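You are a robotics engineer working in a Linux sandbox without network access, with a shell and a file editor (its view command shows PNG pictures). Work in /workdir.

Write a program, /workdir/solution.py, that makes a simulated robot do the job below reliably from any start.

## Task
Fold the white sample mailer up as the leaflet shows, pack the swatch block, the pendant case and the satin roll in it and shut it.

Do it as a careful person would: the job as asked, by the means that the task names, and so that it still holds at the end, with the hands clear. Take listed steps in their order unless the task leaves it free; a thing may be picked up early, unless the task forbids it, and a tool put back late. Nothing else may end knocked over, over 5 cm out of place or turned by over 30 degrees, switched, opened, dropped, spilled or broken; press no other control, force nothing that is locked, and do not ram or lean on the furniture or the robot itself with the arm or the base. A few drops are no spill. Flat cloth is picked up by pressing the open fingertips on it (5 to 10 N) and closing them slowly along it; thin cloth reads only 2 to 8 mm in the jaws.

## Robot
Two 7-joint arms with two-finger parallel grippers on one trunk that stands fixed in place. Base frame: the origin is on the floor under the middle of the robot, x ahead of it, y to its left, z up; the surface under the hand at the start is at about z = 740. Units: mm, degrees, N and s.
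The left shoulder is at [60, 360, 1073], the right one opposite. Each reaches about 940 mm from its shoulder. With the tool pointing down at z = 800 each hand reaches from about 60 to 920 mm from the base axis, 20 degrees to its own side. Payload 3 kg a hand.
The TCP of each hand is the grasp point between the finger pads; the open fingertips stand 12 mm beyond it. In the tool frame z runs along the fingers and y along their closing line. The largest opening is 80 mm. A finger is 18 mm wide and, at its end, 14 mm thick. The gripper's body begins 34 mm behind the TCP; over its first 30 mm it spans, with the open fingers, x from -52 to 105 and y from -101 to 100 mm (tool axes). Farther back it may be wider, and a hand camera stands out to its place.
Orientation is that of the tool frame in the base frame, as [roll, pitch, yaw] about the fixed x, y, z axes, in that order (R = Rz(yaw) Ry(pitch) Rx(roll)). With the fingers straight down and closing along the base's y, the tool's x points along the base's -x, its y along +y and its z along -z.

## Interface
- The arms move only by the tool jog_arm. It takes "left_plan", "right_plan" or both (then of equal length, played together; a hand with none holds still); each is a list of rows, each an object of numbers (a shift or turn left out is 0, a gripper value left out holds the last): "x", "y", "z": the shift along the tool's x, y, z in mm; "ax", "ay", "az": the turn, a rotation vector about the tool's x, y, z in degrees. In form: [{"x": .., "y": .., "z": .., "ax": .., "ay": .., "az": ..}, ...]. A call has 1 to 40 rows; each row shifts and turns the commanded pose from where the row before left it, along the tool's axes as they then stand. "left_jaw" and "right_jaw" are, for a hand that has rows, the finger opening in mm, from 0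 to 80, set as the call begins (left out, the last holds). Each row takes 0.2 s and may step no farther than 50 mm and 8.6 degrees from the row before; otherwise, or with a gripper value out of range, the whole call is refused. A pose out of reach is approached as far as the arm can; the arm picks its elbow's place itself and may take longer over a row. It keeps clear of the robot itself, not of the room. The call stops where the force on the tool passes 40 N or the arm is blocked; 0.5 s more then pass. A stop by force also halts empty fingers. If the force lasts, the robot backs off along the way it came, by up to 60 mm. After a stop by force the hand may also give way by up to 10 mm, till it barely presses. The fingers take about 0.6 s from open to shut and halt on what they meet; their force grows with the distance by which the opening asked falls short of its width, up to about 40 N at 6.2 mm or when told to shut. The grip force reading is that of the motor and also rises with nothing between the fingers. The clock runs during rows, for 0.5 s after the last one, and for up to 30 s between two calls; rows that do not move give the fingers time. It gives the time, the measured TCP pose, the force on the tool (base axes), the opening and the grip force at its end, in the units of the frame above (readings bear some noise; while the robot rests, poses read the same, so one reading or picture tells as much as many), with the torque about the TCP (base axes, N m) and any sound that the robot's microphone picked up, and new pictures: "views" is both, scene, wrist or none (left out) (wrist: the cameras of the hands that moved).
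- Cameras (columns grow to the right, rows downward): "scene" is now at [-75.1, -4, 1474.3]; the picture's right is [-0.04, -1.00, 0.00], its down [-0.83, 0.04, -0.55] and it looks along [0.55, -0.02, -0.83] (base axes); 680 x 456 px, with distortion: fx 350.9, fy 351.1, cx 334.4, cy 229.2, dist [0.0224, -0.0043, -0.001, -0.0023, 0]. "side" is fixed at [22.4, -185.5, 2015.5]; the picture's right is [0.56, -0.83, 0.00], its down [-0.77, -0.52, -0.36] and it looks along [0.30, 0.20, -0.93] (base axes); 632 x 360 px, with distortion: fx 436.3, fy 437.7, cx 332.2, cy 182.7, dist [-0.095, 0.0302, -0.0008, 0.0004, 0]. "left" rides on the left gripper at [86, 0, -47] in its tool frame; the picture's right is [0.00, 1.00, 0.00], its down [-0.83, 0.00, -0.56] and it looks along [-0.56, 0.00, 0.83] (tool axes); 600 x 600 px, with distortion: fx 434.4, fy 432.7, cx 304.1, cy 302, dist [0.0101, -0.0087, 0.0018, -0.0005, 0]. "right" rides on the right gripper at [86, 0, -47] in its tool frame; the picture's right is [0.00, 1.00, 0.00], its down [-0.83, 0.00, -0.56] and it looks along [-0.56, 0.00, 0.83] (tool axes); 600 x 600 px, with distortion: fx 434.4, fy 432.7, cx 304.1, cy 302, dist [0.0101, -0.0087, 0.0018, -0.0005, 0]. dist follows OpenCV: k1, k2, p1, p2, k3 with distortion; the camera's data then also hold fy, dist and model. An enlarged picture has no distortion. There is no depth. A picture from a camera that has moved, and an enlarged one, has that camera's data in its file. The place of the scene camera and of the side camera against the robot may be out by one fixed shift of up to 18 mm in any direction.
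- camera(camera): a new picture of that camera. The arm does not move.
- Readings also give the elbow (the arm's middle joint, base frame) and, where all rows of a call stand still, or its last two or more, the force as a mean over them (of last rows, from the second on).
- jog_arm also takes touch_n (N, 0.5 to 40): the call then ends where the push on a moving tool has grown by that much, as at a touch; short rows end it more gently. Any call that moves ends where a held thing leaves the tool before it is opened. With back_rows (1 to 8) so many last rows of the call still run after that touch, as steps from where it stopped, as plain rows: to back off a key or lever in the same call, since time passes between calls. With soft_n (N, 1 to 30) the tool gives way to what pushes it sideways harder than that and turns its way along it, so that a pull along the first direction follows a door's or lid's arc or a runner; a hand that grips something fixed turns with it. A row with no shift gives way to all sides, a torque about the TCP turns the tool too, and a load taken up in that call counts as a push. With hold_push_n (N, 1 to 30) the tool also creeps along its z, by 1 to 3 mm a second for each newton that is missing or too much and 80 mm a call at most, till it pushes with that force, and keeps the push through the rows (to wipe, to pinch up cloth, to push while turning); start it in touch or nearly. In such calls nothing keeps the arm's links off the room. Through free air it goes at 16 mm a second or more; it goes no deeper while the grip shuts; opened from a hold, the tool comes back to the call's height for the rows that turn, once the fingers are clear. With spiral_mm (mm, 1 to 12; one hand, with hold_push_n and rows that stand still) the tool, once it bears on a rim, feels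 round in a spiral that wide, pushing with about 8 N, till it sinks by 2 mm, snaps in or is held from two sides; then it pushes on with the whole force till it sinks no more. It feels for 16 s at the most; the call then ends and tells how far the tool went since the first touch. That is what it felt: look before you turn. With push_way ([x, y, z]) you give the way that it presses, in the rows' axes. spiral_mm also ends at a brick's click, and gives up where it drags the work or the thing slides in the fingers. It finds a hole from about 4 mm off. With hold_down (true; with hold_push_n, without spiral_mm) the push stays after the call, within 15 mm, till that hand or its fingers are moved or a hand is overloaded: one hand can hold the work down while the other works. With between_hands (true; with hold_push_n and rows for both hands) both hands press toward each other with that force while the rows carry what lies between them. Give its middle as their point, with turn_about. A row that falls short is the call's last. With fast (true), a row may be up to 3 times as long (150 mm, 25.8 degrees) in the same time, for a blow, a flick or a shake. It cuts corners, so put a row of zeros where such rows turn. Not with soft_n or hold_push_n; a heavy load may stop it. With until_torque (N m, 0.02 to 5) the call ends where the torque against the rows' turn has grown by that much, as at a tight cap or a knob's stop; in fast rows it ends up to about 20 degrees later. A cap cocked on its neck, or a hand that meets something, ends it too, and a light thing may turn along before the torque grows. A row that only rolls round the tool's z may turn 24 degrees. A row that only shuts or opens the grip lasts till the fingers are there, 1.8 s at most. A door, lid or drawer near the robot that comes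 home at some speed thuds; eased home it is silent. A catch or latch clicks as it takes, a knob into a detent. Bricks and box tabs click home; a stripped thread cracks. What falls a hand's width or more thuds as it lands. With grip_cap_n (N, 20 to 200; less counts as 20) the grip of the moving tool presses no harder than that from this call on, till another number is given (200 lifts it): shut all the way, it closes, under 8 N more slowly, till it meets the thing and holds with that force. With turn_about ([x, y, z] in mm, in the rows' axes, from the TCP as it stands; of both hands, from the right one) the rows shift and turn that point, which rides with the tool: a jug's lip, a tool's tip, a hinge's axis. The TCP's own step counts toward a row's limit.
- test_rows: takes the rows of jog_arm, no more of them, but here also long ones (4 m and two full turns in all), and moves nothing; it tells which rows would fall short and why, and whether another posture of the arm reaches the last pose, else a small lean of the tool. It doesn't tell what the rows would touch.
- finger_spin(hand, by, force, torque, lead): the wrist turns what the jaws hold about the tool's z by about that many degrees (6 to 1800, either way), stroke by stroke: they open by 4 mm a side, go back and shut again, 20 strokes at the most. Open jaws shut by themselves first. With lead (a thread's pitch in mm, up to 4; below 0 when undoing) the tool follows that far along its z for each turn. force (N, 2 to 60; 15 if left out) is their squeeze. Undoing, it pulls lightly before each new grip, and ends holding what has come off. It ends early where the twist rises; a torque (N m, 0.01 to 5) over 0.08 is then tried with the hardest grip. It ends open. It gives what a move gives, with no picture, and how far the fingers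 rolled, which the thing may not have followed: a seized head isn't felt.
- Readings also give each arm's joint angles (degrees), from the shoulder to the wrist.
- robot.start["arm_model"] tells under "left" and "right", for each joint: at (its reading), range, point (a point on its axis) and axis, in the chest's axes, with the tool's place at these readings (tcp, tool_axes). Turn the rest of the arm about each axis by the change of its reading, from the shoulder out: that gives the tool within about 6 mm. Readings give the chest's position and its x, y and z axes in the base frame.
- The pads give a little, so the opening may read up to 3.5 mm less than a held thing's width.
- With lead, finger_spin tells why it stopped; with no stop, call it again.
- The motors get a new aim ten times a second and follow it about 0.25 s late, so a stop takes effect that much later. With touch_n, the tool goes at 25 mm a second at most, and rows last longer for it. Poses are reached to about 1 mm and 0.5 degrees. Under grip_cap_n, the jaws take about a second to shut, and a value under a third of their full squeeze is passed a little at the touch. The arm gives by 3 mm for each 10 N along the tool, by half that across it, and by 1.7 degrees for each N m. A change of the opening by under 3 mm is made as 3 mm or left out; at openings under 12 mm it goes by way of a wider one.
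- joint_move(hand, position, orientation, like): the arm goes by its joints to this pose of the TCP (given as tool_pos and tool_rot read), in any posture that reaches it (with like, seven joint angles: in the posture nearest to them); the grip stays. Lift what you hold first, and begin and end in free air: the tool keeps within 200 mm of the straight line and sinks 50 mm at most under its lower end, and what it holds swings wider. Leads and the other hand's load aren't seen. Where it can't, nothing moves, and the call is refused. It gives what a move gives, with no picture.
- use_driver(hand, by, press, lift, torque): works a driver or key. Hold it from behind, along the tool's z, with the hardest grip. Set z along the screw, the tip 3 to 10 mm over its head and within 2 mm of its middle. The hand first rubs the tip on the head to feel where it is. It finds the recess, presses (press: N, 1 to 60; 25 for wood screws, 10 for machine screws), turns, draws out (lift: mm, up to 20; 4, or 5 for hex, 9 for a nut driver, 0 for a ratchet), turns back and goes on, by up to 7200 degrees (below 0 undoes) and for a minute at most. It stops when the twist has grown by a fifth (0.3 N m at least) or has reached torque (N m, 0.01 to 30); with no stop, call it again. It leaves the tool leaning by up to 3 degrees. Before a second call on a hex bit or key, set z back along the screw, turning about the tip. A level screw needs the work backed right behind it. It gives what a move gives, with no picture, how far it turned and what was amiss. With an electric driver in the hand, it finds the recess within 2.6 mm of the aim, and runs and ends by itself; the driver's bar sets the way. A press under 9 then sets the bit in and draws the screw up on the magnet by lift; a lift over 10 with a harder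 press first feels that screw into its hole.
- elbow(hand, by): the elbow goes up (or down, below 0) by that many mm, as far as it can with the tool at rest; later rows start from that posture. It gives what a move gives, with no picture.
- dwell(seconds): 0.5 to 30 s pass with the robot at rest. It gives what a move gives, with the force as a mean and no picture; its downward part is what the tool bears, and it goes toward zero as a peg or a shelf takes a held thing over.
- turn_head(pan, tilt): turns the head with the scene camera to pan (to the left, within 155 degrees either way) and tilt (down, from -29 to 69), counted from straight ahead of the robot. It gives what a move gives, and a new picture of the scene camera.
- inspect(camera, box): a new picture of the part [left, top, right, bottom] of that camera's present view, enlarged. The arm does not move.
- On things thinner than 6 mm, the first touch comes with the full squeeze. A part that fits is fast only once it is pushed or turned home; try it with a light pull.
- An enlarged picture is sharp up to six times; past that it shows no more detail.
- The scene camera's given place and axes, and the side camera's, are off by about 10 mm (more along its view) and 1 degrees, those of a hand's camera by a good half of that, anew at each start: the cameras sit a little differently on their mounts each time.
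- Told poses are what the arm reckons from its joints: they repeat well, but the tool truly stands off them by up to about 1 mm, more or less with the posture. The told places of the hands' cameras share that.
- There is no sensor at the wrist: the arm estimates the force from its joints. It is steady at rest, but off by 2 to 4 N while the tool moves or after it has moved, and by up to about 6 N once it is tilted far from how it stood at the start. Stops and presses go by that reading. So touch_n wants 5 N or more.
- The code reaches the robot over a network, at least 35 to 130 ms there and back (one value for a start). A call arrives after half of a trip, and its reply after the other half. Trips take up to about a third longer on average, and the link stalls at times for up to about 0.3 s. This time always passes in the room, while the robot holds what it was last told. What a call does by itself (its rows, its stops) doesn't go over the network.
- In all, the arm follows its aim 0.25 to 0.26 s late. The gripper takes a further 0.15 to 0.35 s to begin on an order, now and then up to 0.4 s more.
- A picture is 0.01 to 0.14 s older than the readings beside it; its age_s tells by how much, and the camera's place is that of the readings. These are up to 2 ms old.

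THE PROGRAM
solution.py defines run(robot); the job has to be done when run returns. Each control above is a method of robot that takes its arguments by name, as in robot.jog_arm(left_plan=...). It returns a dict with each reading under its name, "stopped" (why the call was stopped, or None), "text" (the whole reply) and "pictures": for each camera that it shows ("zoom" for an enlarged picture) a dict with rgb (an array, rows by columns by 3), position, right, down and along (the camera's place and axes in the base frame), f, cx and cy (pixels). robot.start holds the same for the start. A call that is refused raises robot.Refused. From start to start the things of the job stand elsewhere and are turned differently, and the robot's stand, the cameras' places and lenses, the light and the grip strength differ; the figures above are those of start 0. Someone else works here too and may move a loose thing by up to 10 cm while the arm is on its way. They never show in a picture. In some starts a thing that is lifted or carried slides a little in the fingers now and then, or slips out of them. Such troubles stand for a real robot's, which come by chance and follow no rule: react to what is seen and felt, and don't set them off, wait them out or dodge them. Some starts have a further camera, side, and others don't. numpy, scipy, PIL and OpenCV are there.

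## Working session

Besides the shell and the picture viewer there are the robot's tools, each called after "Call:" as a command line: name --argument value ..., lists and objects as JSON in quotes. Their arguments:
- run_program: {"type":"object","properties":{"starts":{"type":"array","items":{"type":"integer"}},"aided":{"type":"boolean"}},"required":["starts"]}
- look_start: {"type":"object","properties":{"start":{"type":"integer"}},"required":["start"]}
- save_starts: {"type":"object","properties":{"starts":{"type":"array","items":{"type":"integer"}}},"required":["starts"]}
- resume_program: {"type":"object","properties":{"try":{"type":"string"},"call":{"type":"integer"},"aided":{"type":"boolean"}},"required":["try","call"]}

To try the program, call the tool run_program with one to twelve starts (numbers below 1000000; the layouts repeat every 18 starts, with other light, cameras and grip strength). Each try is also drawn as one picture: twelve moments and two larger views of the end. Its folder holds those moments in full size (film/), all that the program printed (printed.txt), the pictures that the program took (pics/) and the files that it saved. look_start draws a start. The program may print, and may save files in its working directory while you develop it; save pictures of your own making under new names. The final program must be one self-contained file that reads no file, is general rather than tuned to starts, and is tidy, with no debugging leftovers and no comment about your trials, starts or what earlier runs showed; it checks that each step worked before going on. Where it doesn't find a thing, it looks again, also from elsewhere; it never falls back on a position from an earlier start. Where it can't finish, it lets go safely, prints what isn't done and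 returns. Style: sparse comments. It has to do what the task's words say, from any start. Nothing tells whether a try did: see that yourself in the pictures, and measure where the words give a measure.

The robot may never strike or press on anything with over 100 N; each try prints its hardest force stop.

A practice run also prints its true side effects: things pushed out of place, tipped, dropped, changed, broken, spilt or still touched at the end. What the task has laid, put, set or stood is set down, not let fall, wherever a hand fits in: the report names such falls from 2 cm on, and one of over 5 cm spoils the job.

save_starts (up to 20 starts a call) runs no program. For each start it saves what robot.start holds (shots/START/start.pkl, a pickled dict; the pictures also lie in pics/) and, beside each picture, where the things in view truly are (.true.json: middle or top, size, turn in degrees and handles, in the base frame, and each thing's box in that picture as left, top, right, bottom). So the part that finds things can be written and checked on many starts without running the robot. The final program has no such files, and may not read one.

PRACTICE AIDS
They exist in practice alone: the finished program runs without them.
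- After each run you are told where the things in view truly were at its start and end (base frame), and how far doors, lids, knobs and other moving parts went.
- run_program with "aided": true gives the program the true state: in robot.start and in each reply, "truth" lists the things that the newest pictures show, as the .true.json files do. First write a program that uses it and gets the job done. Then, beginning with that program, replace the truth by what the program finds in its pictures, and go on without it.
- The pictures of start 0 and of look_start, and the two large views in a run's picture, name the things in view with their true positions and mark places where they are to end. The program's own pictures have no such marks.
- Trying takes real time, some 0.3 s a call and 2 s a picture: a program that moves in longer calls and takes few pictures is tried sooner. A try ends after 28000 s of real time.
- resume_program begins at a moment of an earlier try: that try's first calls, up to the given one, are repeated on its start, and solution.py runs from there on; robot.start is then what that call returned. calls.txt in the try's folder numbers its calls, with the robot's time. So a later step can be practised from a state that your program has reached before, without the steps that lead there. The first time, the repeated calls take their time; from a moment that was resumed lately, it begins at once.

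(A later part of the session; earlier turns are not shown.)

View /tmp/vf.png

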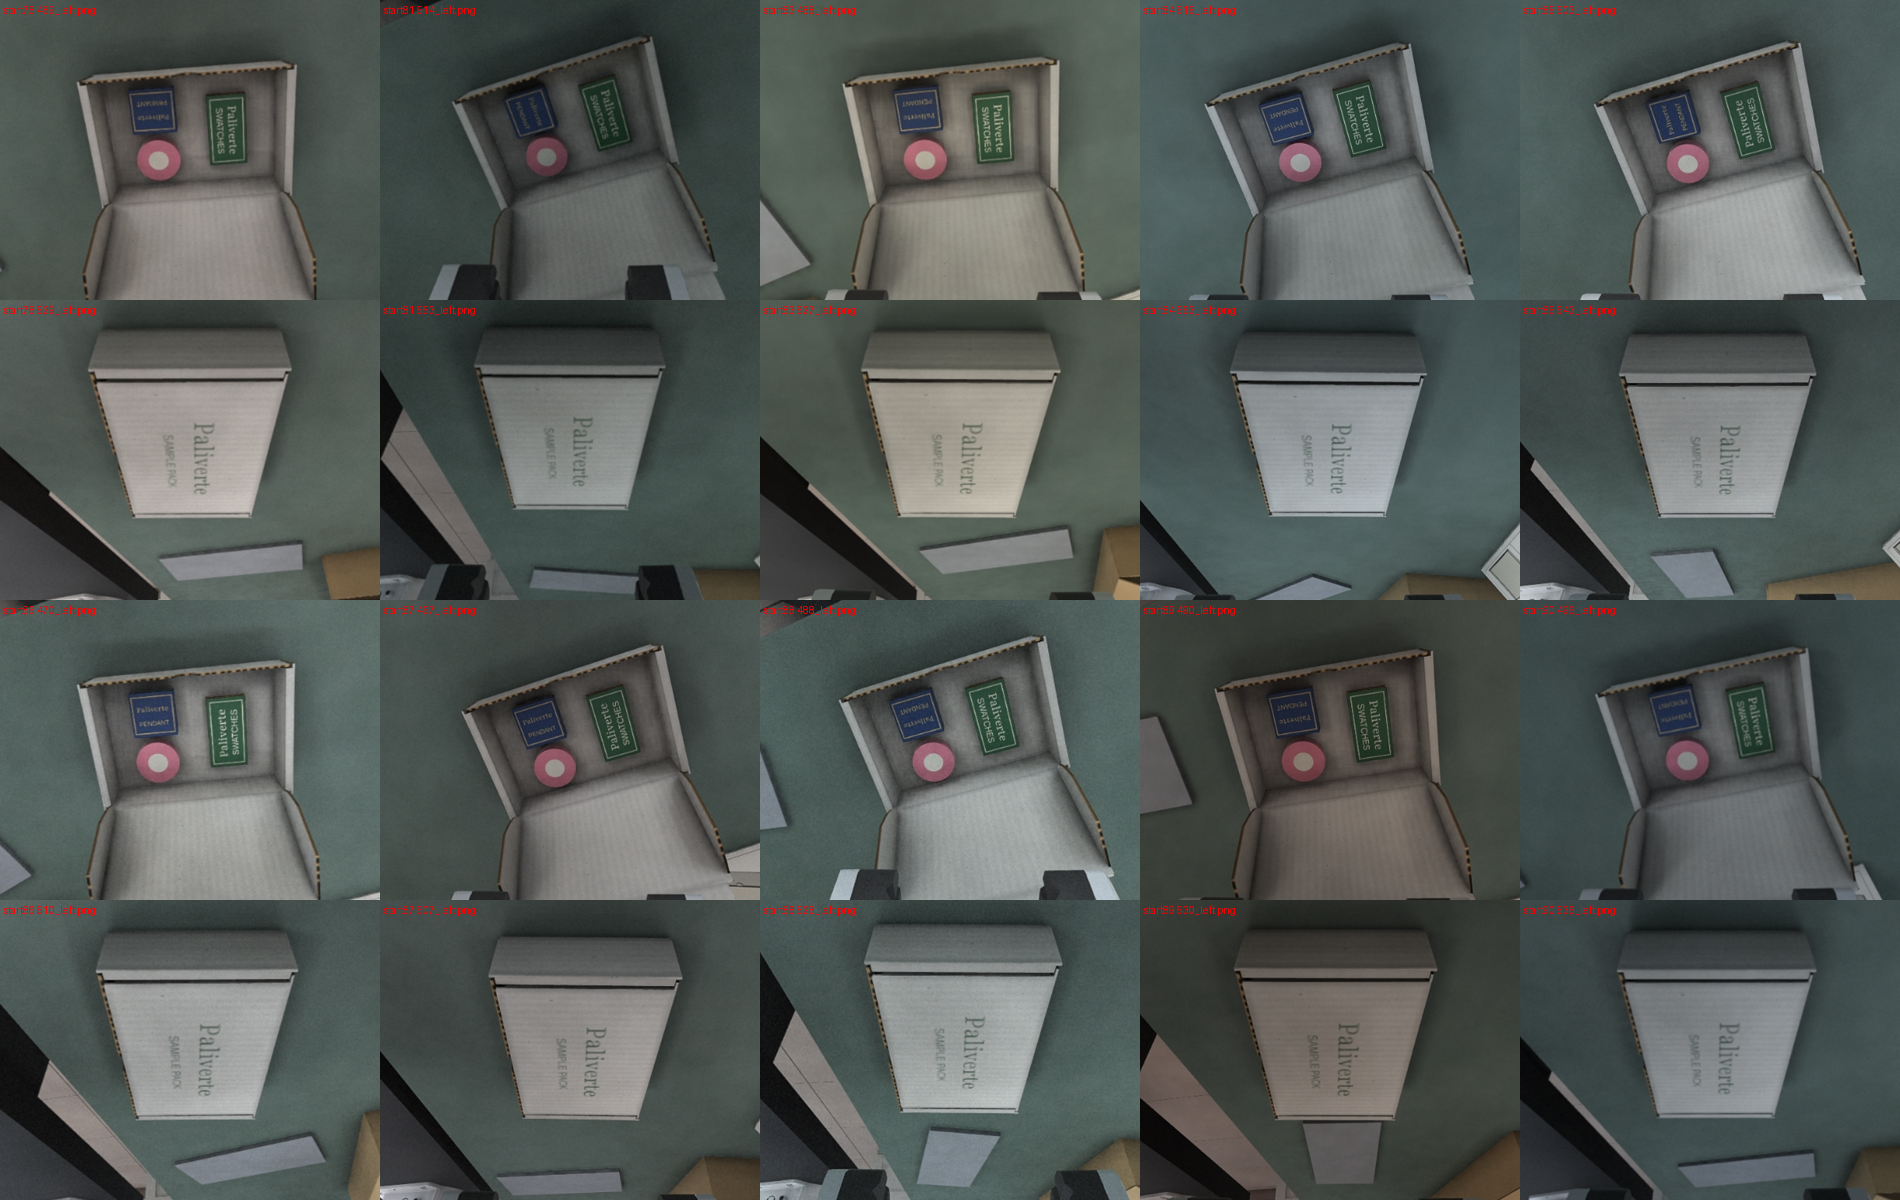

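Call:
run_program --starts '[109,92,93,94,95,97,98,100,110,115]' --aided false

```text
start 109: the program ran to its end; ended at 915 s after 480 calls; force stops 0; side effects: none; picture: runs/158_start109/film.png
truly, at the start (base frame, mm): white sample mailer middle [381.0, 93.0, 741.0], turned -75.0 degrees; swatch block middle [283.0, -301.0, 758.0], turned 128.0 degrees; white sample mailer inside top [385.0, 94.0, 743.0], turned -75.0 degrees; pendant case middle [352.0, -251.0, 758.0], turned 121.0 degrees; satin roll middle [422.0, -202.0, 758.0], turned 125.0 degrees; leaflet middle [812.0, 132.0, 873.0], turned -90.0 degrees; mailing box lid middle [688.0, -374.0, 900.0], turned to 25.6 degrees (shut 0.0, open 125.0); white sample mailer tuck flap middle [659.0, 167.0, 741.0], turned to 0.0 degrees (shut 90.0, open 0.0); sample board middle [352.0, -251.0, 744.0], turned 125.0 degrees; white sample mailer lid middle [569.0, 143.0, 741.0], turned to 0.0 degrees (shut 90.0, open 0.0); white sample mailer right lid wing middle [602.0, 32.0, 741.0], turned to 0.0 degrees (shut 90.0, open 0.0); white sample mailer right inner wall middle [431.0, -94.0, 741.0], turned to 0.0 degrees (shut 90.0, open 0.0); white sample mailer left lid wing middle [542.0, 257.0, 741.0], turned to 0.0 degrees (shut 90.0, open 0.0); white sample mailer back wall middle [476.0, 119.0, 741.0], turned to -0.0 degrees (shut 90.0, open 0.0); white sample mailer right wall top middle [423.0, -66.0, 741.0], turned to 0.0 degrees (shut 90.0, open 0.0); white sample mailer right back ear middle [510.0, -14.0, 741.0], turned to 0.0 degrees (shut 90.0, open 0.0)
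truly, at the end (base frame, mm): white sample mailer middle [462.0, 244.0, 741.0], turned -90.0 degrees; swatch block middle [463.0, 288.0, 752.0], turned 180.0 degrees; white sample mailer inside top [466.0, 244.0, 743.0], turned -90.0 degrees; pendant case middle [434.0, 202.0, 752.0], turned 89.0 degrees; satin roll middle [494.0, 202.0, 752.0], turned 125.0 degrees; white sample mailer left wall top middle [463.0, 349.0, 794.0], turned to 92.4 degrees (shut 90.0, open 0.0); white sample mailer left front ear middle [423.0, 350.0, 767.0], turned to 89.6 degrees (shut 90.0, open 0.0); white sample mailer left outer wall middle [463.0, 353.0, 768.0], turned to 89.5 degrees (shut 90.0, open 0.0); white sample mailer left lid wing middle [460.0, 340.0, 775.0], turned to 93.5 degrees (shut 90.0, open 0.0); white sample mailer left inner wall middle [463.0, 346.0, 768.0], turned to 86.9 degrees (shut 90.0, open 0.0); mailing box lid middle [688.0, -374.0, 900.0], turned to 25.6 degrees (shut 0.0, open 125.0); white sample mailer left back ear middle [502.0, 349.0, 766.0], turned to 89.6 degrees (shut 90.0, open 0.0)
truly, parts that move: mailing box lid turns from 0 (shut) to 125 (open) degrees: 25.6 at the start, 25.6 to 25.6 on the way, 25.6 at the end; white sample mailer tuck flap turns from 90 (shut) to 0 (open) degrees: 0 at the start, -0.9 to 112.4 on the way, 90.3 at the end; white sample mailer lid turns from 90 (shut) to 0 (open) degrees: 0 at the start, -34.8 to 89.2 on the way, 89.2 at the end; white sample mailer right lid wing turns from 90 (shut) to 0 (open) degrees: 0 at the start, 0 to 172 on the way, 93.6 at the end; white sample mailer right inner wall turns from 90 (shut) to 0 (open) degrees: 0 at the start, 0 to 105.9 on the way, 86.7 at the end; white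 sample mailer left lid wing turns from 90 (shut) to 0 (open) degrees: 0 at the start, 0 to 172 on the way, 93.5 at the end; white sample mailer back wall turns from 90 (shut) to 0 (open) degrees: -0 at the start, -0 to 130.7 on the way, 90.8 at the end; white sample mailer right wall top turns from 90 (shut) to 0 (open) degrees: 0 at the start, 0 to 99.2 on the way, 92.5 at the end
The mailer is folded, packed and shut.

start 92: the program ran to its end; ended at 957 s after 503 calls; force stops 0; side effects: none; picture: runs/158_start92/film.png
truly, at the start (base frame, mm): white sample mailer middle [439.0, 222.0, 741.0], turned -123.0 degrees; swatch block middle [436.0, -219.0, 758.0], turned -139.0 degrees; white sample mailer inside top [442.0, 220.0, 743.0], turned -123.0 degrees; pendant case middle [384.0, -152.0, 758.0], turned -146.0 degrees; satin roll middle [332.0, -85.0, 758.0], turned -142.0 degrees; white sample mailer back wall middle [521.0, 169.0, 741.0], turned to -0.0 degrees (shut 90.0, open 0.0); mailing box lid middle [744.0, -187.0, 900.0], turned to 25.8 degrees (shut 0.0, open 125.0); white sample mailer left outer wall middle [511.0, 336.0, 741.0], turned to 0.0 degrees (shut 90.0, open 0.0); sample board middle [384.0, -152.0, 744.0], turned -142.0 degrees; white sample mailer front wall middle [356.0, 275.0, 741.0], turned to 0.0 degrees (shut 90.0, open 0.0); white sample mailer left back ear middle [594.0, 285.0, 741.0], turned to 0.0 degrees (shut 90.0, open 0.0); white sample mailer left wall top middle [528.0, 361.0, 741.0], turned to 0.0 degrees (shut 90.0, open 0.0); white sample mailer right outer wall middle [366.0, 108.0, 741.0], turned to 0.0 degrees (shut 90.0, open 0.0); white sample mailer lid middle [602.0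, 117.0, 741.0], turned to 0.0 degrees (shut 90.0, open 0.0); white sample mailer left front ear middle [431.0, 390.0, 741.0], turned to -0.0 degrees (shut 90.0, open 0.0); white sample mailer right back ear middle [446.0, 55.0, 741.0], turned to 0.0 degrees (shut 90.0, open 0.0)
truly, at the end (base frame, mm): white sample mailer middle [461.0, 244.0, 741.0], turned -112.0 degrees; swatch block middle [480.0, 281.0, 752.0], turned 158.0 degrees; white sample mailer inside top [465.0, 242.0, 743.0], turned -112.0 degrees; satin roll middle [477.0, 191.0, 752.0], turned -133.0 degrees; white sample mailer left wall top middle [501.0, 341.0, 794.0], turned to 92.9 degrees (shut 90.0, open 0.0); white sample mailer left front ear middle [464.0, 356.0, 767.0], turned to 89.6 degrees (shut 90.0, open 0.0); white sample mailer left lid wing middle [495.0, 334.0, 775.0], turned to 93.1 degrees (shut 90.0, open 0.0); white sample mailer left outer wall middle [502.0, 344.0, 768.0], turned to 89.5 degrees (shut 90.0, open 0.0); white sample mailer left inner wall middle [499.0, 338.0, 768.0], turned to 86.3 degrees (shut 90.0, open 0.0); white sample mailer left back ear middle [537.0, 327.0, 766.0], turned to 89.6 degrees (shut 90.0, open 0.0)
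truly, parts that move: white sample mailer back wall turns from 90 (shut) to 0 (open) degrees: -0 at the start, -0 to 131.8 on the way, 90.9 at the end; mailing box lid turns from 0 (shut) to 125 (open) degrees: 25.8 at the start, 25.8 to 26.7 on the way, 26.7 at the end; white sample mailer left outer wall turns from 90 (shut) to 0 (open) degrees: 0 at the start, 0 to 90.5 on the way, 89.5 at the end; white sample mailer front wall turns from 90 (shut) to 0 (open) degrees: 0 at the start, 0 to 132.5 on the way, 89.5 at the end; white sample mailer left back ear turns from 90 (shut) to 0 (open) degrees: 0 at the start, -1.1 to 172 on the way, 89.6 at the end; white sample mailer left wall top turns from 90 (shut) to 0 (open) degrees: 0 at the start, 0 to 99.1 on the way, 92.9 at the end; white sample mailer right outer wall turns from 90 (shut) to 0 (open) degrees: 0 at the start, -0.1 to 90.6 on the way, 89.5 at the end; white sample mailer lid turns from 90 (shut) to 0 (open) degrees: 0 at the start, -33.4 to 89.1 on the way, 89.1 at the end
The mailer is folded, packed and shut.

start 93: the program ran to its end; ended at 902 s after 477 calls; force stops 0; side effects: none; picture: runs/158_start93/film.png
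truly, at the start (base frame, mm): white sample mailer middle [355.0, 95.0, 741.0], turned -101.0 degrees; swatch block middle [497.0, -161.0, 758.0], turned 12.0 degrees; white sample mailer inside top [359.0, 95.0, 743.0], turned -101.0 degrees; pendant case middle [510.0, -245.0, 758.0], turned 5.0 degrees; satin roll middle [523.0, -329.0, 758.0], turned 9.0 degrees; mailing box lid middle [797.0, -336.0, 900.0], turned to 25.8 degrees (shut 0.0, open 125.0); leaflet middle [875.0, 258.0, 873.0], turned -75.0 degrees; white sample mailer left lid wing middle [571.0, 172.0, 741.0], turned to 0.0 degrees (shut 90.0, open 0.0); white sample mailer tuck flap middle [637.0, 40.0, 741.0], turned to 0.0 degrees (shut 90.0, open 0.0); white sample mailer lid middle [546.0, 58.0, 741.0], turned to 0.0 degrees (shut 90.0, open 0.0); white sample mailer left back ear middle [477.0, 211.0, 741.0], turned to 0.0 degrees (shut 90.0, open 0.0); sample board middle [510.0, -245.0, 744.0], turned 9.0 degrees; white sample mailer back wall middle [452.0, 77.0, 741.0], turned to -0.0 degrees (shut 90.0, open 0.0); mailing box middle [797.0, -333.0, 781.0], turned 174.0 degrees; white sample mailer left wall top middle [387.0, 257.0, 741.0], turned to 0.0 degrees (shut 90.0, open 0.0); white sample mailer left outer wall middle [381.0, 228.0, 741.0], turned to 0.0 degrees (shut 90.0, open 0.0)
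truly, at the end (base frame, mm): white sample mailer middle [464.0, 202.0, 741.0], turned -106.0 degrees; swatch block middle [477.0, 244.0, 752.0], turned -16.0 degrees; white sample mailer inside top [468.0, 200.0, 743.0], turned -106.0 degrees; pendant case middle [426.0, 171.0, 752.0], turned -16.0 degrees; satin roll middle [484.0, 154.0, 752.0], turned 8.0 degrees; white sample mailer left wall top middle [492.0, 303.0, 794.0], turned to 93.0 degrees (shut 90.0, open 0.0); white sample mailer left front ear middle [454.0, 313.0, 767.0], turned to 89.6 degrees (shut 90.0, open 0.0); white sample mailer left outer wall middle [493.0, 306.0, 768.0], turned to 89.5 degrees (shut 90.0, open 0.0); white sample mailer left lid wing middle [488.0, 295.0, 775.0], turned to 93.3 degrees (shut 90.0, open 0.0); white sample mailer left inner wall middle [491.0, 299.0, 768.0], turned to 86.2 degrees (shut 90.0, open 0.0)
truly, parts that move: mailing box lid turns from 0 (shut) to 125 (open) degrees: 25.8 at the start, 25.8 to 25.8 on the way, 25.8 at the end; white sample mailer left lid wing turns from 90 (shut) to 0 (open) degrees: 0 at the start, 0 to 172 on the way, 93.3 at the end; white sample mailer tuck flap turns from 90 (shut) to 0 (open) degrees: 0 at the start, -1.4 to 108.3 on the way, 90.5 at the end; white sample mailer lid turns from 90 (shut) to 0 (open) degrees: 0 at the start, -27.1 to 89 on the way, 89 at the end; white sample mailer left back ear turns from 90 (shut) to 0 (open) degrees: 0 at the start, -0.9 to 169.3 on the way, 89.6 at the end; white sample mailer back wall turns from 90 (shut) to 0 (open) degrees: -0 at the start, -0 to 131.9 on the way, 90.9 at the end; white sample mailer left wall top turns from 90 (shut) to 0 (open) degrees: 0 at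 the start, 0 to 99.2 on the way, 93 at the end; white sample mailer left outer wall turns from 90 (shut) to 0 (open) degrees: 0 at the start, 0 to 90.5 on the way, 89.5 at the end
The mailer is folded, packed and shut.

start 94: the program ran to its end; ended at 885 s after 485 calls; force stops 1, the hardest at 40 N; side effects: none; picture: runs/158_start94/film.png
truly, at the start (base frame, mm): white sample mailer middle [510.0, 164.0, 741.0], turned -108.0 degrees; swatch block middle [497.0, -192.0, 758.0], turned 135.0 degrees; white sample mailer inside top [514.0, 162.0, 743.0], turned -108.0 degrees; pendant case middle [559.0, -135.0, 758.0], turned 128.0 degrees; satin roll middle [622.0, -78.0, 758.0], turned 132.0 degrees; white sample mailer left wall top middle [560.0, 321.0, 741.0], turned to 0.0 degrees (shut 90.0, open 0.0); white sample mailer left outer wall middle [551.0, 292.0, 741.0], turned to 0.0 degrees (shut 90.0, open 0.0); white sample mailer left inner wall middle [569.0, 349.0, 741.0], turned to 0.0 degrees (shut 90.0, open 0.0); white sample mailer left front ear middle [459.0, 323.0, 741.0], turned to -0.0 degrees (shut 90.0, open 0.0); white sample mailer left back ear middle [644.0, 265.0, 741.0], turned to 0.0 degrees (shut 90.0, open 0.0); sample board middle [559.0, -135.0, 744.0], turned 132.0 degrees; white sample mailer front wall middle [417.0, 193.0, 741.0], turned to 0.0 degrees (shut 90.0, open 0.0); white sample mailer back wall middle [604.0, 134.0, 741.0], turned to -0.0 degrees (shut 90.0, open 0.0); white sample mailer left lid wing middle [734.0, 215.0, 741.0], turned to 0.0 degrees (shut 90.0, open 0.0); white sample mailer right back ear middle [561.0, 4.0, 741.0], turned to 0.0 degrees (shut 90.0, open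 0.0); white sample mailer right lid wing middle [663.0, -7.0, 741.0], turned to 0.0 degrees (shut 90.0, open 0.0)
truly, at the end (base frame, mm): white sample mailer middle [499.0, 202.0, 741.0], turned -90.0 degrees; swatch block middle [503.0, 245.0, 752.0], turned 180.0 degrees; white sample mailer inside top [503.0, 202.0, 743.0], turned -90.0 degrees; pendant case middle [471.0, 161.0, 752.0], turned 89.0 degrees; satin roll middle [531.0, 159.0, 752.0], turned 132.0 degrees; white sample mailer left wall top middle [500.0, 308.0, 794.0], turned to 93.2 degrees (shut 90.0, open 0.0); white sample mailer left front ear middle [460.0, 308.0, 767.0], turned to 89.6 degrees (shut 90.0, open 0.0); white sample mailer left outer wall middle [500.0, 311.0, 768.0], turned to 89.5 degrees (shut 90.0, open 0.0); white sample mailer left lid wing middle [498.0, 298.0, 775.0], turned to 93.3 degrees (shut 90.0, open 0.0); white sample mailer left inner wall middle [500.0, 304.0, 768.0], turned to 86.0 degrees (shut 90.0, open 0.0)
truly, parts that move: white sample mailer left wall top turns from 90 (shut) to 0 (open) degrees: 0 at the start, 0 to 99.3 on the way, 93.2 at the end; white sample mailer left outer wall turns from 90 (shut) to 0 (open) degrees: 0 at the start, 0 to 90.5 on the way, 89.5 at the end; white sample mailer left inner wall turns from 90 (shut) to 0 (open) degrees: 0 at the start, 0 to 108.7 on the way, 86 at the end; white sample mailer left front ear turns from 90 (shut) to 0 (open) degrees: -0 at the start, -1.1 to 167.2 on the way, 89.6 at the end; white sample mailer left back ear turns from 90 (shut) to 0 (open) degrees: 0 at the start, -0.9 to 170.1 on the way, 89.6 at the end; white sample mailer front wall turns from 90 (shut) to 0 (open)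 degrees: 0 at the start, 0 to 135.2 on the way, 89.6 at the end; white sample mailer back wall turns from 90 (shut) to 0 (open) degrees: -0 at the start, -0.1 to 132.3 on the way, 90.7 at the end; white sample mailer left lid wing turns from 90 (shut) to 0 (open) degrees: 0 at the start, 0 to 172 on the way, 93.3 at the end
The mailer is folded, packed and shut.

start 95: the program ran to its end; ended at 1015 s after 544 calls; force stops 0; side effects: none; picture: runs/158_start95/film.png
truly, at the start (base frame, mm): white sample mailer middle [424.0, 171.0, 741.0], turned -112.0 degrees; swatch block middle [413.0, -383.0, 758.0], turned -160.0 degrees; white sample mailer inside top [428.0, 169.0, 743.0], turned -112.0 degrees; pendant case middle [389.0, -301.0, 758.0], turned -167.0 degrees; satin roll middle [365.0, -220.0, 758.0], turned -163.0 degrees; sample board middle [389.0, -301.0, 744.0], turned -163.0 degrees; white sample mailer left lid wing middle [651.0, 204.0, 741.0], turned to 0.0 degrees (shut 90.0, open 0.0); white sample mailer lid middle [604.0, 97.0, 741.0], turned to 0.0 degrees (shut 90.0, open 0.0); white sample mailer back wall middle [515.0, 133.0, 741.0], turned to -0.0 degrees (shut 90.0, open 0.0); white sample mailer left back ear middle [566.0, 261.0, 741.0], turned to 0.0 degrees (shut 90.0, open 0.0); mailing box lid middle [782.0, -315.0, 900.0], turned to 25.6 degrees (shut 0.0, open 125.0); white sample mailer tuck flap middle [690.0, 62.0, 741.0], turned to 0.0 degrees (shut 90.0, open 0.0); white sample mailer left outer wall middle [475.0, 296.0, 741.0], turned to 0.0 degrees (shut 90.0, open 0.0); white sample mailer left wall top middle [487.0, 323.0, 741.0], turned to 0.0 degrees (shut 90.0, open 0.0);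 white sample mailer right lid wing middle [563.0, -12.0, 741.0], turned to 0.0 degrees (shut 90.0, open 0.0); white sample mailer left inner wall middle [498.0, 350.0, 741.0], turned to 0.0 degrees (shut 90.0, open 0.0)
truly, at the end (base frame, mm): white sample mailer middle [464.0, 202.0, 741.0], turned -106.0 degrees; white sample mailer inside top [468.0, 201.0, 743.0], turned -106.0 degrees; satin roll middle [484.0, 153.0, 752.0], turned -92.0 degrees; white sample mailer left wall top middle [492.0, 304.0, 794.0], turned to 92.3 degrees (shut 90.0, open 0.0); white sample mailer left front ear middle [454.0, 314.0, 767.0], turned to 89.6 degrees (shut 90.0, open 0.0); white sample mailer left outer wall middle [493.0, 307.0, 768.0], turned to 89.5 degrees (shut 90.0, open 0.0); white sample mailer left lid wing middle [487.0, 295.0, 775.0], turned to 93.1 degrees (shut 90.0, open 0.0); orange t-shirt middle [570.0, 818.0, 776.0], its own corners (two of the hem, then the upper outer ends) [[575.0, 739.0, 745.0], [567.0, 811.0, 745.0], [669.0, 868.0, 745.0], [494.0, 763.0, 745.0]], the middle of its top edge [593.0, 902.0, 749.0], 20% lying open; white sample mailer left inner wall middle [491.0, 300.0, 768.0], turned to 87.0 degrees (shut 90.0, open 0.0)
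truly, parts that move: white sample mailer left lid wing turns from 90 (shut) to 0 (open) degrees: 0 at the start, 0 to 172 on the way, 93.1 at the end; white sample mailer lid turns from 90 (shut) to 0 (open) degrees: 0 at the start, -35.6 to 88.9 on the way, 88.9 at the end; white sample mailer back wall turns from 90 (shut) to 0 (open) degrees: -0 at the start, -0 to 134 on the way, 91 at the end; white sample mailer left back ear turns from 90 (shut) to 0 (open) degrees: 0 at the start, -0.9 to 171.5 on the way, 89.6 at the end; mailing box lid turns from 0 (shut) to 125 (open) degrees: 25.6 at the start, 25.6 to 25.6 on the way, 25.6 at the end; white sample mailer tuck flap turns from 90 (shut) to 0 (open) degrees: 0 at the start, -1.4 to 112.8 on the way, 90.7 at the end; white sample mailer left outer wall turns from 90 (shut) to 0 (open) degrees: 0 at the start, 0 to 90.5 on the way, 89.5 at the end; white sample mailer left wall top turns from 90 (shut) to 0 (open) degrees: 0 at the start, 0 to 98.9 on the way, 92.3 at the end
Backing out: stopped in row 11 (right hand): the held thing left the tool; the commanded pose is now the measured one
Backing out: something is in the way of taking the swatch block
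Backing out: stopped in row 6 (right hand): the held thing left the tool; the commanded pose is now the measured one
The mailer is folded, packed and shut.

start 97: the program ran to its end; ended at 990 s after 529 calls; force stops 2, the hardest at 40 N; side effects: none; picture: runs/158_start97/film.png
truly, at the start (base frame, mm): white sample mailer middle [420.0, 278.0, 741.0], turned -95.0 degrees; swatch block middle [334.0, -51.0, 758.0], turned 41.0 degrees; white sample mailer inside top [424.0, 278.0, 743.0], turned -95.0 degrees; pendant case middle [387.0, -118.0, 758.0], turned 34.0 degrees; satin roll middle [440.0, -185.0, 758.0], turned 38.0 degrees; sample board middle [387.0, -118.0, 744.0], turned 38.0 degrees; white sample mailer left back ear middle [528.0, 407.0, 741.0], turned to 0.0 degrees (shut 90.0, open 0.0); white sample mailer left lid wing middle [626.0, 378.0, 741.0], turned to 0.0 degrees (shut 90.0, open 0.0); white sample mailer right inner wall middle [404.0, 84.0, 741.0], turned to 0.0 degrees (shut 90.0, open 0.0); white sample mailer back wall middle [518.0, 270.0, 741.0], turned to -0.0 degrees (shut 90.0, open 0.0); white sample mailer lid middle [614.0, 262.0, 741.0], turned to 0.0 degrees (shut 90.0, open 0.0); white sample mailer right wall top middle [407.0, 114.0, 741.0], turned to 0.0 degrees (shut 90.0, open 0.0); white sample mailer left outer wall middle [431.0, 413.0, 741.0], turned to 0.0 degrees (shut 90.0, open 0.0); white sample mailer right back ear middle [505.0, 134.0, 741.0], turned to 0.0 degrees (shut 90.0, open 0.0); white sample mailer left wall top middle [434.0, 442.0, 741.0], turned to 0.0 degrees (shut 90.0, open 0.0); white sample mailer left inner wall middle [436.0, 472.0, 741.0],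 turned to 0.0 degrees (shut 90.0, open 0.0)
truly, at the end (base frame, mm): white sample mailer middle [464.0, 236.0, 741.0], turned -110.0 degrees; swatch block middle [479.0, 276.0, 752.0], turned -20.0 degrees; white sample mailer inside top [468.0, 235.0, 743.0], turned -110.0 degrees; pendant case middle [424.0, 207.0, 752.0], turned 70.0 degrees; satin roll middle [481.0, 186.0, 752.0], turned 39.0 degrees; white sample mailer left wall top middle [500.0, 335.0, 794.0], turned to 93.5 degrees (shut 90.0, open 0.0); white sample mailer left front ear middle [463.0, 348.0, 767.0], turned to 89.6 degrees (shut 90.0, open 0.0); white sample mailer left lid wing middle [495.0, 327.0, 775.0], turned to 92.4 degrees (shut 90.0, open 0.0); white sample mailer left outer wall middle [501.0, 338.0, 768.0], turned to 89.5 degrees (shut 90.0, open 0.0); white sample mailer left inner wall middle [499.0, 331.0, 768.0], turned to 85.7 degrees (shut 90.0, open 0.0); white sample mailer left back ear middle [537.0, 321.0, 766.0], turned to 89.6 degrees (shut 90.0, open 0.0)
truly, parts that move: white sample mailer left back ear turns from 90 (shut) to 0 (open) degrees: 0 at the start, -0.9 to 170.5 on the way, 89.6 at the end; white sample mailer left lid wing turns from 90 (shut) to 0 (open) degrees: 0 at the start, -0.5 to 172 on the way, 92.4 at the end; white sample mailer right inner wall turns from 90 (shut) to 0 (open) degrees: 0 at the start, 0 to 110.4 on the way, 89.3 at the end; white sample mailer back wall turns from 90 (shut) to 0 (open) degrees: -0 at the start, -0 to 133.3 on the way, 90.8 at the end; white sample mailer lid turns from 90 (shut) to 0 (open) degrees: 0 at the start, -32.6 to 89.1 on the way, 89.1 at the end; white sample mailer right wall top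 turns from 90 (shut) to 0 (open) degrees: 0 at the start, 0 to 99.6 on the way, 89.9 at the end; white sample mailer left outer wall turns from 90 (shut) to 0 (open) degrees: 0 at the start, 0 to 90.5 on the way, 89.5 at the end; white sample mailer right back ear turns from 90 (shut) to 0 (open) degrees: 0 at the start, -0.9 to 171.2 on the way, 89.6 at the end
Backing out: the tabs of the right side do not go home
The mailer is folded, packed and shut.

start 98: the program ran to its end; ended at 923 s after 480 calls; force stops 0; side effects: none; picture: runs/158_start98/film.png
truly, at the start (base frame, mm): white sample mailer middle [387.0, 131.0, 741.0], turned -116.0 degrees; swatch block middle [483.0, -194.0, 758.0], turned -78.0 degrees; white sample mailer inside top [390.0, 129.0, 743.0], turned -116.0 degrees; pendant case middle [399.0, -208.0, 758.0], turned -85.0 degrees; satin roll middle [315.0, -221.0, 758.0], turned -81.0 degrees; white sample mailer left back ear middle [533.0, 212.0, 741.0], turned to 0.0 degrees (shut 90.0, open 0.0); mailing box lid middle [782.0, -361.0, 900.0], turned to 25.8 degrees (shut 0.0, open 125.0); white sample mailer back wall middle [475.0, 88.0, 741.0], turned to -0.0 degrees (shut 90.0, open 0.0); white sample mailer left lid wing middle [615.0, 150.0, 741.0], turned to 0.0 degrees (shut 90.0, open 0.0); white sample mailer left outer wall middle [445.0, 253.0, 741.0], turned to 0.0 degrees (shut 90.0, open 0.0); white sample mailer left wall top middle [458.0, 279.0, 741.0], turned to 0.0 degrees (shut 90.0, open 0.0); white sample mailer lid middle [562.0, 47.0, 741.0], turned to 0.0 degrees (shut 90.0, open 0.0); white sample mailer left inner wall middle [471.0, 306.0, 741.0], turned to 0.0 degrees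 (shut 90.0, open 0.0); white sample mailer left front ear middle [359.0, 296.0, 741.0], turned to -0.0 degrees (shut 90.0, open 0.0); white sample mailer tuck flap middle [646.0, 7.0, 741.0], turned to 0.0 degrees (shut 90.0, open 0.0); white sample mailer front wall middle [298.0, 173.0, 741.0], turned to 0.0 degrees (shut 90.0, open 0.0)
truly, at the end (base frame, mm): white sample mailer middle [464.0, 212.0, 741.0], turned -106.0 degrees; swatch block middle [478.0, 254.0, 752.0], turned -16.0 degrees; white sample mailer inside top [468.0, 211.0, 743.0], turned -106.0 degrees; pendant case middle [425.0, 181.0, 752.0], turned -106.0 degrees; satin roll middle [483.0, 164.0, 752.0], turned -22.0 degrees; white sample mailer left wall top middle [493.0, 314.0, 794.0], turned to 92.9 degrees (shut 90.0, open 0.0); orange t-shirt middle [521.0, 818.0, 776.0], its own corners (two of the hem, then the upper outer ends) [[525.0, 739.0, 745.0], [517.0, 811.0, 745.0], [619.0, 867.0, 745.0], [444.0, 763.0, 745.0]], the middle of its top edge [543.0, 902.0, 749.0], 20% lying open; white sample mailer left front ear middle [454.0, 324.0, 767.0], turned to 89.6 degrees (shut 90.0, open 0.0); garment tub middle [530.0, 815.0, 782.0], turned 0.0 degrees; white sample mailer left outer wall middle [494.0, 317.0, 768.0], turned to 89.5 degrees (shut 90.0, open 0.0); white sample mailer left lid wing middle [488.0, 305.0, 775.0], turned to 94.8 degrees (shut 90.0, open 0.0); white sample mailer left inner wall middle [492.0, 310.0, 768.0], turned to 86.3 degrees (shut 90.0, open 0.0)
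truly, parts that move: white sample mailer left back ear turns from 90 (shut) to 0 (open) degrees: 0 at the start, -0.9 to 171.3 on the way, 89.6 at the end; mailing box lid turns from 0 (shut) to 125 (open) degrees: 25.8 at the start, 25.8 to 25.8 on the way, 25.8 at the end; white sample mailer back wall turns from 90 (shut) to 0 (open) degrees: -0 at the start, -0 to 133.7 on the way, 90.8 at the end; white sample mailer left lid wing turns from 90 (shut) to 0 (open) degrees: 0 at the start, -0.4 to 172 on the way, 94.8 at the end; white sample mailer left outer wall turns from 90 (shut) to 0 (open) degrees: 0 at the start, 0 to 90.5 on the way, 89.5 at the end; white sample mailer left wall top turns from 90 (shut) to 0 (open) degrees: 0 at the start, 0 to 98.8 on the way, 92.9 at the end; white sample mailer lid turns from 90 (shut) to 0 (open) degrees: 0 at the start, -33.9 to 89.1 on the way, 89.1 at the end; white sample mailer left inner wall turns from 90 (shut) to 0 (open) degrees: 0 at the start, 0 to 107.4 on the way, 86.3 at the end
The mailer is folded, packed and shut.

start 100: the program ran to its end; ended at 977 s after 500 calls; force stops 1, the hardest at 40 N; side effects: none; picture: runs/158_start100/film.png
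truly, at the start (base frame, mm): white sample mailer middle [397.0, 76.0, 741.0], turned -79.0 degrees; swatch block middle [347.0, -269.0, 758.0], turned 23.0 degrees; white sample mailer inside top [401.0, 77.0, 743.0], turned -79.0 degrees; pendant case middle [377.0, -348.0, 758.0], turned 16.0 degrees; satin roll middle [407.0, -428.0, 758.0], turned 20.0 degrees; sample board middle [377.0, -348.0, 744.0], turned 20.0 degrees; mailing box lid middle [718.0, -389.0, 900.0], turned to 25.8 degrees (shut 0.0, open 125.0); white sample mailer right outer wall middle [422.0, -57.0, 741.0], turned to 0.0 degrees (shut 90.0, open 0.0); white sample mailer back wall middle [493.0, 94.0, 741.0], turned to -0.0 degrees (shut 90.0, open 0.0); white sample mailer front wall middle [301.0, 58.0, 741.0], turned to 0.0 degrees (shut 90.0, open 0.0); white sample mailer right wall top middle [427.0, -86.0, 741.0], turned to 0.0 degrees (shut 90.0, open 0.0); white sample mailer right back ear middle [517.0, -40.0, 741.0], turned to 0.0 degrees (shut 90.0, open 0.0); white sample mailer right inner wall middle [433.0, -115.0, 741.0], turned to 0.0 degrees (shut 90.0, open 0.0); white sample mailer right front ear middle [327.0, -77.0, 741.0], turned to -0.0 degrees (shut 90.0, open 0.0); white sample mailer left outer wall middle [372.0, 209.0, 741.0], turned to 0.0 degrees (shut 90.0, open 0.0); white sample mailer lid middle [588.0, 112.0, 741.0], turned to 0.0 degrees (shut 90.0, open 0.0)
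truly, at the end (base frame, mm): white sample mailer middle [464.0, 244.0, 741.0], turned -91.0 degrees; white sample mailer inside top [468.0, 244.0, 743.0], turned -91.0 degrees; pendant case middle [434.0, 203.0, 752.0], turned -92.0 degrees; satin roll middle [495.0, 200.0, 752.0], turned -41.0 degrees; white sample mailer left wall top middle [465.0, 349.0, 794.0], turned to 93.4 degrees (shut 90.0, open 0.0); orange t-shirt middle [520.0, 768.0, 776.0], its own corners (two of the hem, then the upper outer ends) [[525.0, 689.0, 745.0], [517.0, 761.0, 745.0], [619.0, 818.0, 745.0], [444.0, 713.0, 745.0]], the middle of its top edge [543.0, 852.0, 749.0], 20% lying open; white sample mailer left front ear middle [425.0, 349.0, 767.0], turned to 89.6 degrees (shut 90.0, open 0.0); white sample mailer left outer wall middle [465.0, 352.0, 768.0], turned to 89.5 degrees (shut 90.0, open 0.0); garment tub middle [530.0, 765.0, 782.0], turned 0.0 degrees; white sample mailer left lid wing middle [462.0, 339.0, 775.0], turned to 94.2 degrees (shut 90.0, open 0.0); white sample mailer left inner wall middle [465.0, 345.0, 768.0], turned to 85.8 degrees (shut 90.0, open 0.0); sample board middle [377.0, -348.0, 744.0], turned 20.0 degrees; white sample mailer left back ear middle [504.0, 348.0, 766.0], turned to 89.6 degrees (shut 90.0, open 0.0); mailing box lid middle [718.0, -389.0, 900.0], turned to 25.8 degrees (shut 0.0, open 125.0)
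truly, parts that move: mailing box lid turns from 0 (shut) to 125 (open) degrees: 25.8 at the start, 25.8 to 25.8 on the way, 25.8 at the end; white sample mailer right outer wall turns from 90 (shut) to 0 (open) degrees: 0 at the start, -0.1 to 90.6 on the way, 89.5 at the end; white sample mailer back wall turns from 90 (shut) to 0 (open) degrees: -0 at the start, -0 to 130.4 on the way, 90.8 at the end; white sample mailer front wall turns from 90 (shut) to 0 (open) degrees: 0 at the start, 0 to 134.6 on the way, 89.6 at the end; white sample mailer right wall top turns from 90 (shut) to 0 (open) degrees: 0 at the start, 0 to 99.5 on the way, 91.9 at the end; white sample mailer right back ear turns from 90 (shut) to 0 (open) degrees: 0 at the start, -1.3 to 171.3 on the way, 89.6 at the end; white sample mailer right inner wall turns from 90 (shut) to 0 (open) degrees: 0 at the start, 0 to 106.8 on the way, 87.4 at the end; white sample mailer right front ear turns from 90 (shut) to 0 (open) degrees: -0 at the start, -1 to 170.3 on the way, 89.6 at the end
Backing out: stopped in row 5 (left hand): the held thing left the tool; the commanded pose is now the measured one
The mailer is folded, packed and shut.

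start 110: the program ran to its end; ended at 948 s after 502 calls; force stops 0; side effects: none; picture: runs/158_start110/film.png
truly, at the start (base frame, mm): white sample mailer middle [439.0, 222.0, 741.0], turned -123.0 degrees; swatch block middle [436.0, -219.0, 758.0], turned -139.0 degrees; white sample mailer inside top [442.0, 220.0, 743.0], turned -123.0 degrees; pendant case middle [384.0, -152.0, 758.0], turned -146.0 degrees; satin roll middle [332.0, -85.0, 758.0], turned -142.0 degrees; white sample mailer back wall middle [521.0, 169.0, 741.0], turned to -0.0 degrees (shut 90.0, open 0.0); white sample mailer left outer wall middle [511.0, 336.0, 741.0], turned to 0.0 degrees (shut 90.0, open 0.0); white sample mailer left back ear middle [594.0, 285.0, 741.0], turned to 0.0 degrees (shut 90.0, open 0.0); white sample mailer front wall middle [356.0, 275.0, 741.0], turned to 0.0 degrees (shut 90.0, open 0.0); mailing box lid middle [744.0, -187.0, 900.0], turned to 25.8 degrees (shut 0.0, open 125.0); white sample mailer left wall top middle [528.0, 361.0, 741.0], turned to 0.0 degrees (shut 90.0, open 0.0); white sample mailer lid middle [602.0, 117.0, 741.0], turned to 0.0 degrees (shut 90.0, open 0.0); white sample mailer right outer wall middle [366.0, 108.0, 741.0], turned to 0.0 degrees (shut 90.0, open 0.0); white sample mailer left front ear middle [431.0, 390.0, 741.0], turned to -0.0 degrees (shut 90.0, open 0.0); white sample mailer left inner wall middle [543.0, 386.0, 741.0], turned to 0.0 degrees (shut 90.0, open 0.0); white sample mailer right back ear middle [446.0, 55.0, 741.0], turned to 0.0 degrees (shut 90.0, open 0.0)
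truly, at the end (base frame, mm): white sample mailer middle [463.0, 243.0, 741.0], turned -112.0 degrees; swatch block middle [481.0, 280.0, 752.0], turned 158.0 degrees; pendant case middle [422.0, 213.0, 752.0], turned -112.0 degrees; satin roll middle [478.0, 190.0, 752.0], turned -134.0 degrees; white sample mailer left wall top middle [502.0, 340.0, 794.0], turned to 93.1 degrees (shut 90.0, open 0.0); white sample mailer left front ear middle [465.0, 355.0, 767.0], turned to 89.6 degrees (shut 90.0, open 0.0); white sample mailer left lid wing middle [497.0, 332.0, 775.0], turned to 93.4 degrees (shut 90.0, open 0.0); white sample mailer left outer wall middle [504.0, 343.0, 768.0], turned to 89.5 degrees (shut 90.0, open 0.0); white sample mailer left inner wall middle [501.0, 337.0, 768.0], turned to 86.1 degrees (shut 90.0, open 0.0); white sample mailer left back ear middle [539.0, 325.0, 766.0], turned to 89.6 degrees (shut 90.0, open 0.0)
truly, parts that move: white sample mailer back wall turns from 90 (shut) to 0 (open) degrees: -0 at the start, -0 to 133 on the way, 90.7 at the end; white sample mailer left outer wall turns from 90 (shut) to 0 (open) degrees: 0 at the start, 0 to 90.5 on the way, 89.5 at the end; white sample mailer left back ear turns from 90 (shut) to 0 (open) degrees: 0 at the start, -1 to 170.4 on the way, 89.6 at the end; white sample mailer front wall turns from 90 (shut) to 0 (open) degrees: 0 at the start, 0 to 134.6 on the way, 89.7 at the end; mailing box lid turns from 0 (shut) to 125 (open) degrees: 25.8 at the start, 25.8 to 26.3 on the way, 26.3 at the end; white sample mailer left wall top turns from 90 (shut) to 0 (open) degrees: 0 at the start, 0 to 98.7 on the way, 93.1 at the end; white sample mailer lid turns from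 90 (shut) to 0 (open) degrees: 0 at the start, -31.9 to 89.2 on the way, 89.2 at the end; white sample mailer right outer wall turns from 90 (shut) to 0 (open) degrees: 0 at the start, -0.1 to 90.6 on the way, 89.5 at the end
The mailer is folded, packed and shut.

start 115: the program ran to its end; ended at 1008 s after 518 calls; force stops 1, the hardest at 40 N; side effects: none; picture: runs/158_start115/film.png
truly, at the start (base frame, mm): white sample mailer middle [420.0, 278.0, 741.0], turned -95.0 degrees; swatch block middle [334.0, -52.0, 758.0], turned 41.0 degrees; white sample mailer inside top [424.0, 278.0, 743.0], turned -95.0 degrees; pendant case middle [387.0, -118.0, 758.0], turned 34.0 degrees; satin roll middle [439.0, -185.0, 758.0], turned 38.0 degrees; mailing box lid middle [762.0, -217.0, 900.0], turned to 25.8 degrees (shut 0.0, open 125.0); mailing box middle [763.0, -214.0, 781.0], turned 166.0 degrees; white sample mailer back wall middle [518.0, 270.0, 741.0], turned to -0.0 degrees (shut 90.0, open 0.0); white sample mailer left back ear middle [528.0, 406.0, 741.0], turned to 0.0 degrees (shut 90.0, open 0.0); white sample mailer left lid wing middle [627.0, 378.0, 741.0], turned to 0.0 degrees (shut 90.0, open 0.0); white sample mailer lid middle [614.0, 262.0, 741.0], turned to 0.0 degrees (shut 90.0, open 0.0); white sample mailer left outer wall middle [431.0, 412.0, 741.0], turned to 0.0 degrees (shut 90.0, open 0.0); white sample mailer left wall top middle [434.0, 442.0, 741.0], turned to 0.0 degrees (shut 90.0, open 0.0); white sample mailer left inner wall middle [436.0, 471.0, 741.0], turned to 0.0 degrees (shut 90.0, open 0.0); white sample mailer tuck flap middle [707.0, 254.0, 741.0], turned to 0.0 degrees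 (shut 90.0, open 0.0); white sample mailer right back ear middle [505.0, 134.0, 741.0], turned to 0.0 degrees (shut 90.0, open 0.0)
truly, at the end (base frame, mm): white sample mailer middle [463.0, 238.0, 741.0], turned -110.0 degrees; swatch block middle [480.0, 277.0, 752.0], turned -19.0 degrees; white sample mailer inside top [467.0, 236.0, 743.0], turned -110.0 degrees; pendant case middle [421.0, 207.0, 752.0], turned 70.0 degrees; satin roll middle [479.0, 186.0, 752.0], turned 38.0 degrees; white sample mailer left wall top middle [500.0, 337.0, 794.0], turned to 93.0 degrees (shut 90.0, open 0.0); white sample mailer left front ear middle [463.0, 350.0, 767.0], turned to 89.6 degrees (shut 90.0, open 0.0); white sample mailer left lid wing middle [495.0, 329.0, 776.0], turned to 92.5 degrees (shut 90.0, open 0.0); white sample mailer left outer wall middle [501.0, 340.0, 768.0], turned to 89.5 degrees (shut 90.0, open 0.0); white sample mailer left inner wall middle [498.0, 333.0, 768.0], turned to 86.3 degrees (shut 90.0, open 0.0); white sample mailer left back ear middle [537.0, 323.0, 767.0], turned to 89.6 degrees (shut 90.0, open 0.0)
truly, parts that move: mailing box lid turns from 0 (shut) to 125 (open) degrees: 25.8 at the start, 25.8 to 25.8 on the way, 25.8 at the end; white sample mailer back wall turns from 90 (shut) to 0 (open) degrees: -0 at the start, -0 to 133.5 on the way, 90.4 at the end; white sample mailer left back ear turns from 90 (shut) to 0 (open) degrees: 0 at the start, -0.8 to 172 on the way, 89.6 at the end; white sample mailer left lid wing turns from 90 (shut) to 0 (open) degrees: 0 at the start, -1 to 172 on the way, 92.5 at the end; white sample mailer lid turns from 90 (shut) to 0 (open) degrees: 0 at the start, -34.1 to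 89.7 on the way, 89 at the end; white sample mailer left outer wall turns from 90 (shut) to 0 (open) degrees: 0 at the start, -0.1 to 90.5 on the way, 89.5 at the end; white sample mailer left wall top turns from 90 (shut) to 0 (open) degrees: 0 at the start, 0 to 99.6 on the way, 93 at the end; white sample mailer left inner wall turns from 90 (shut) to 0 (open) degrees: 0 at the start, 0 to 108.6 on the way, 86.3 at the end
Backing out: the front and back walls are not held upright
While letting go: stopped in row 2 (left hand): the force on the tool passed its limit at 40 N (the readings are from after the stop); the commanded pose is now the measured one
The mailer is folded, packed and shut.
```

```bash
cd /workdir/fin; ./vf 158
```

```text
(no output)
```

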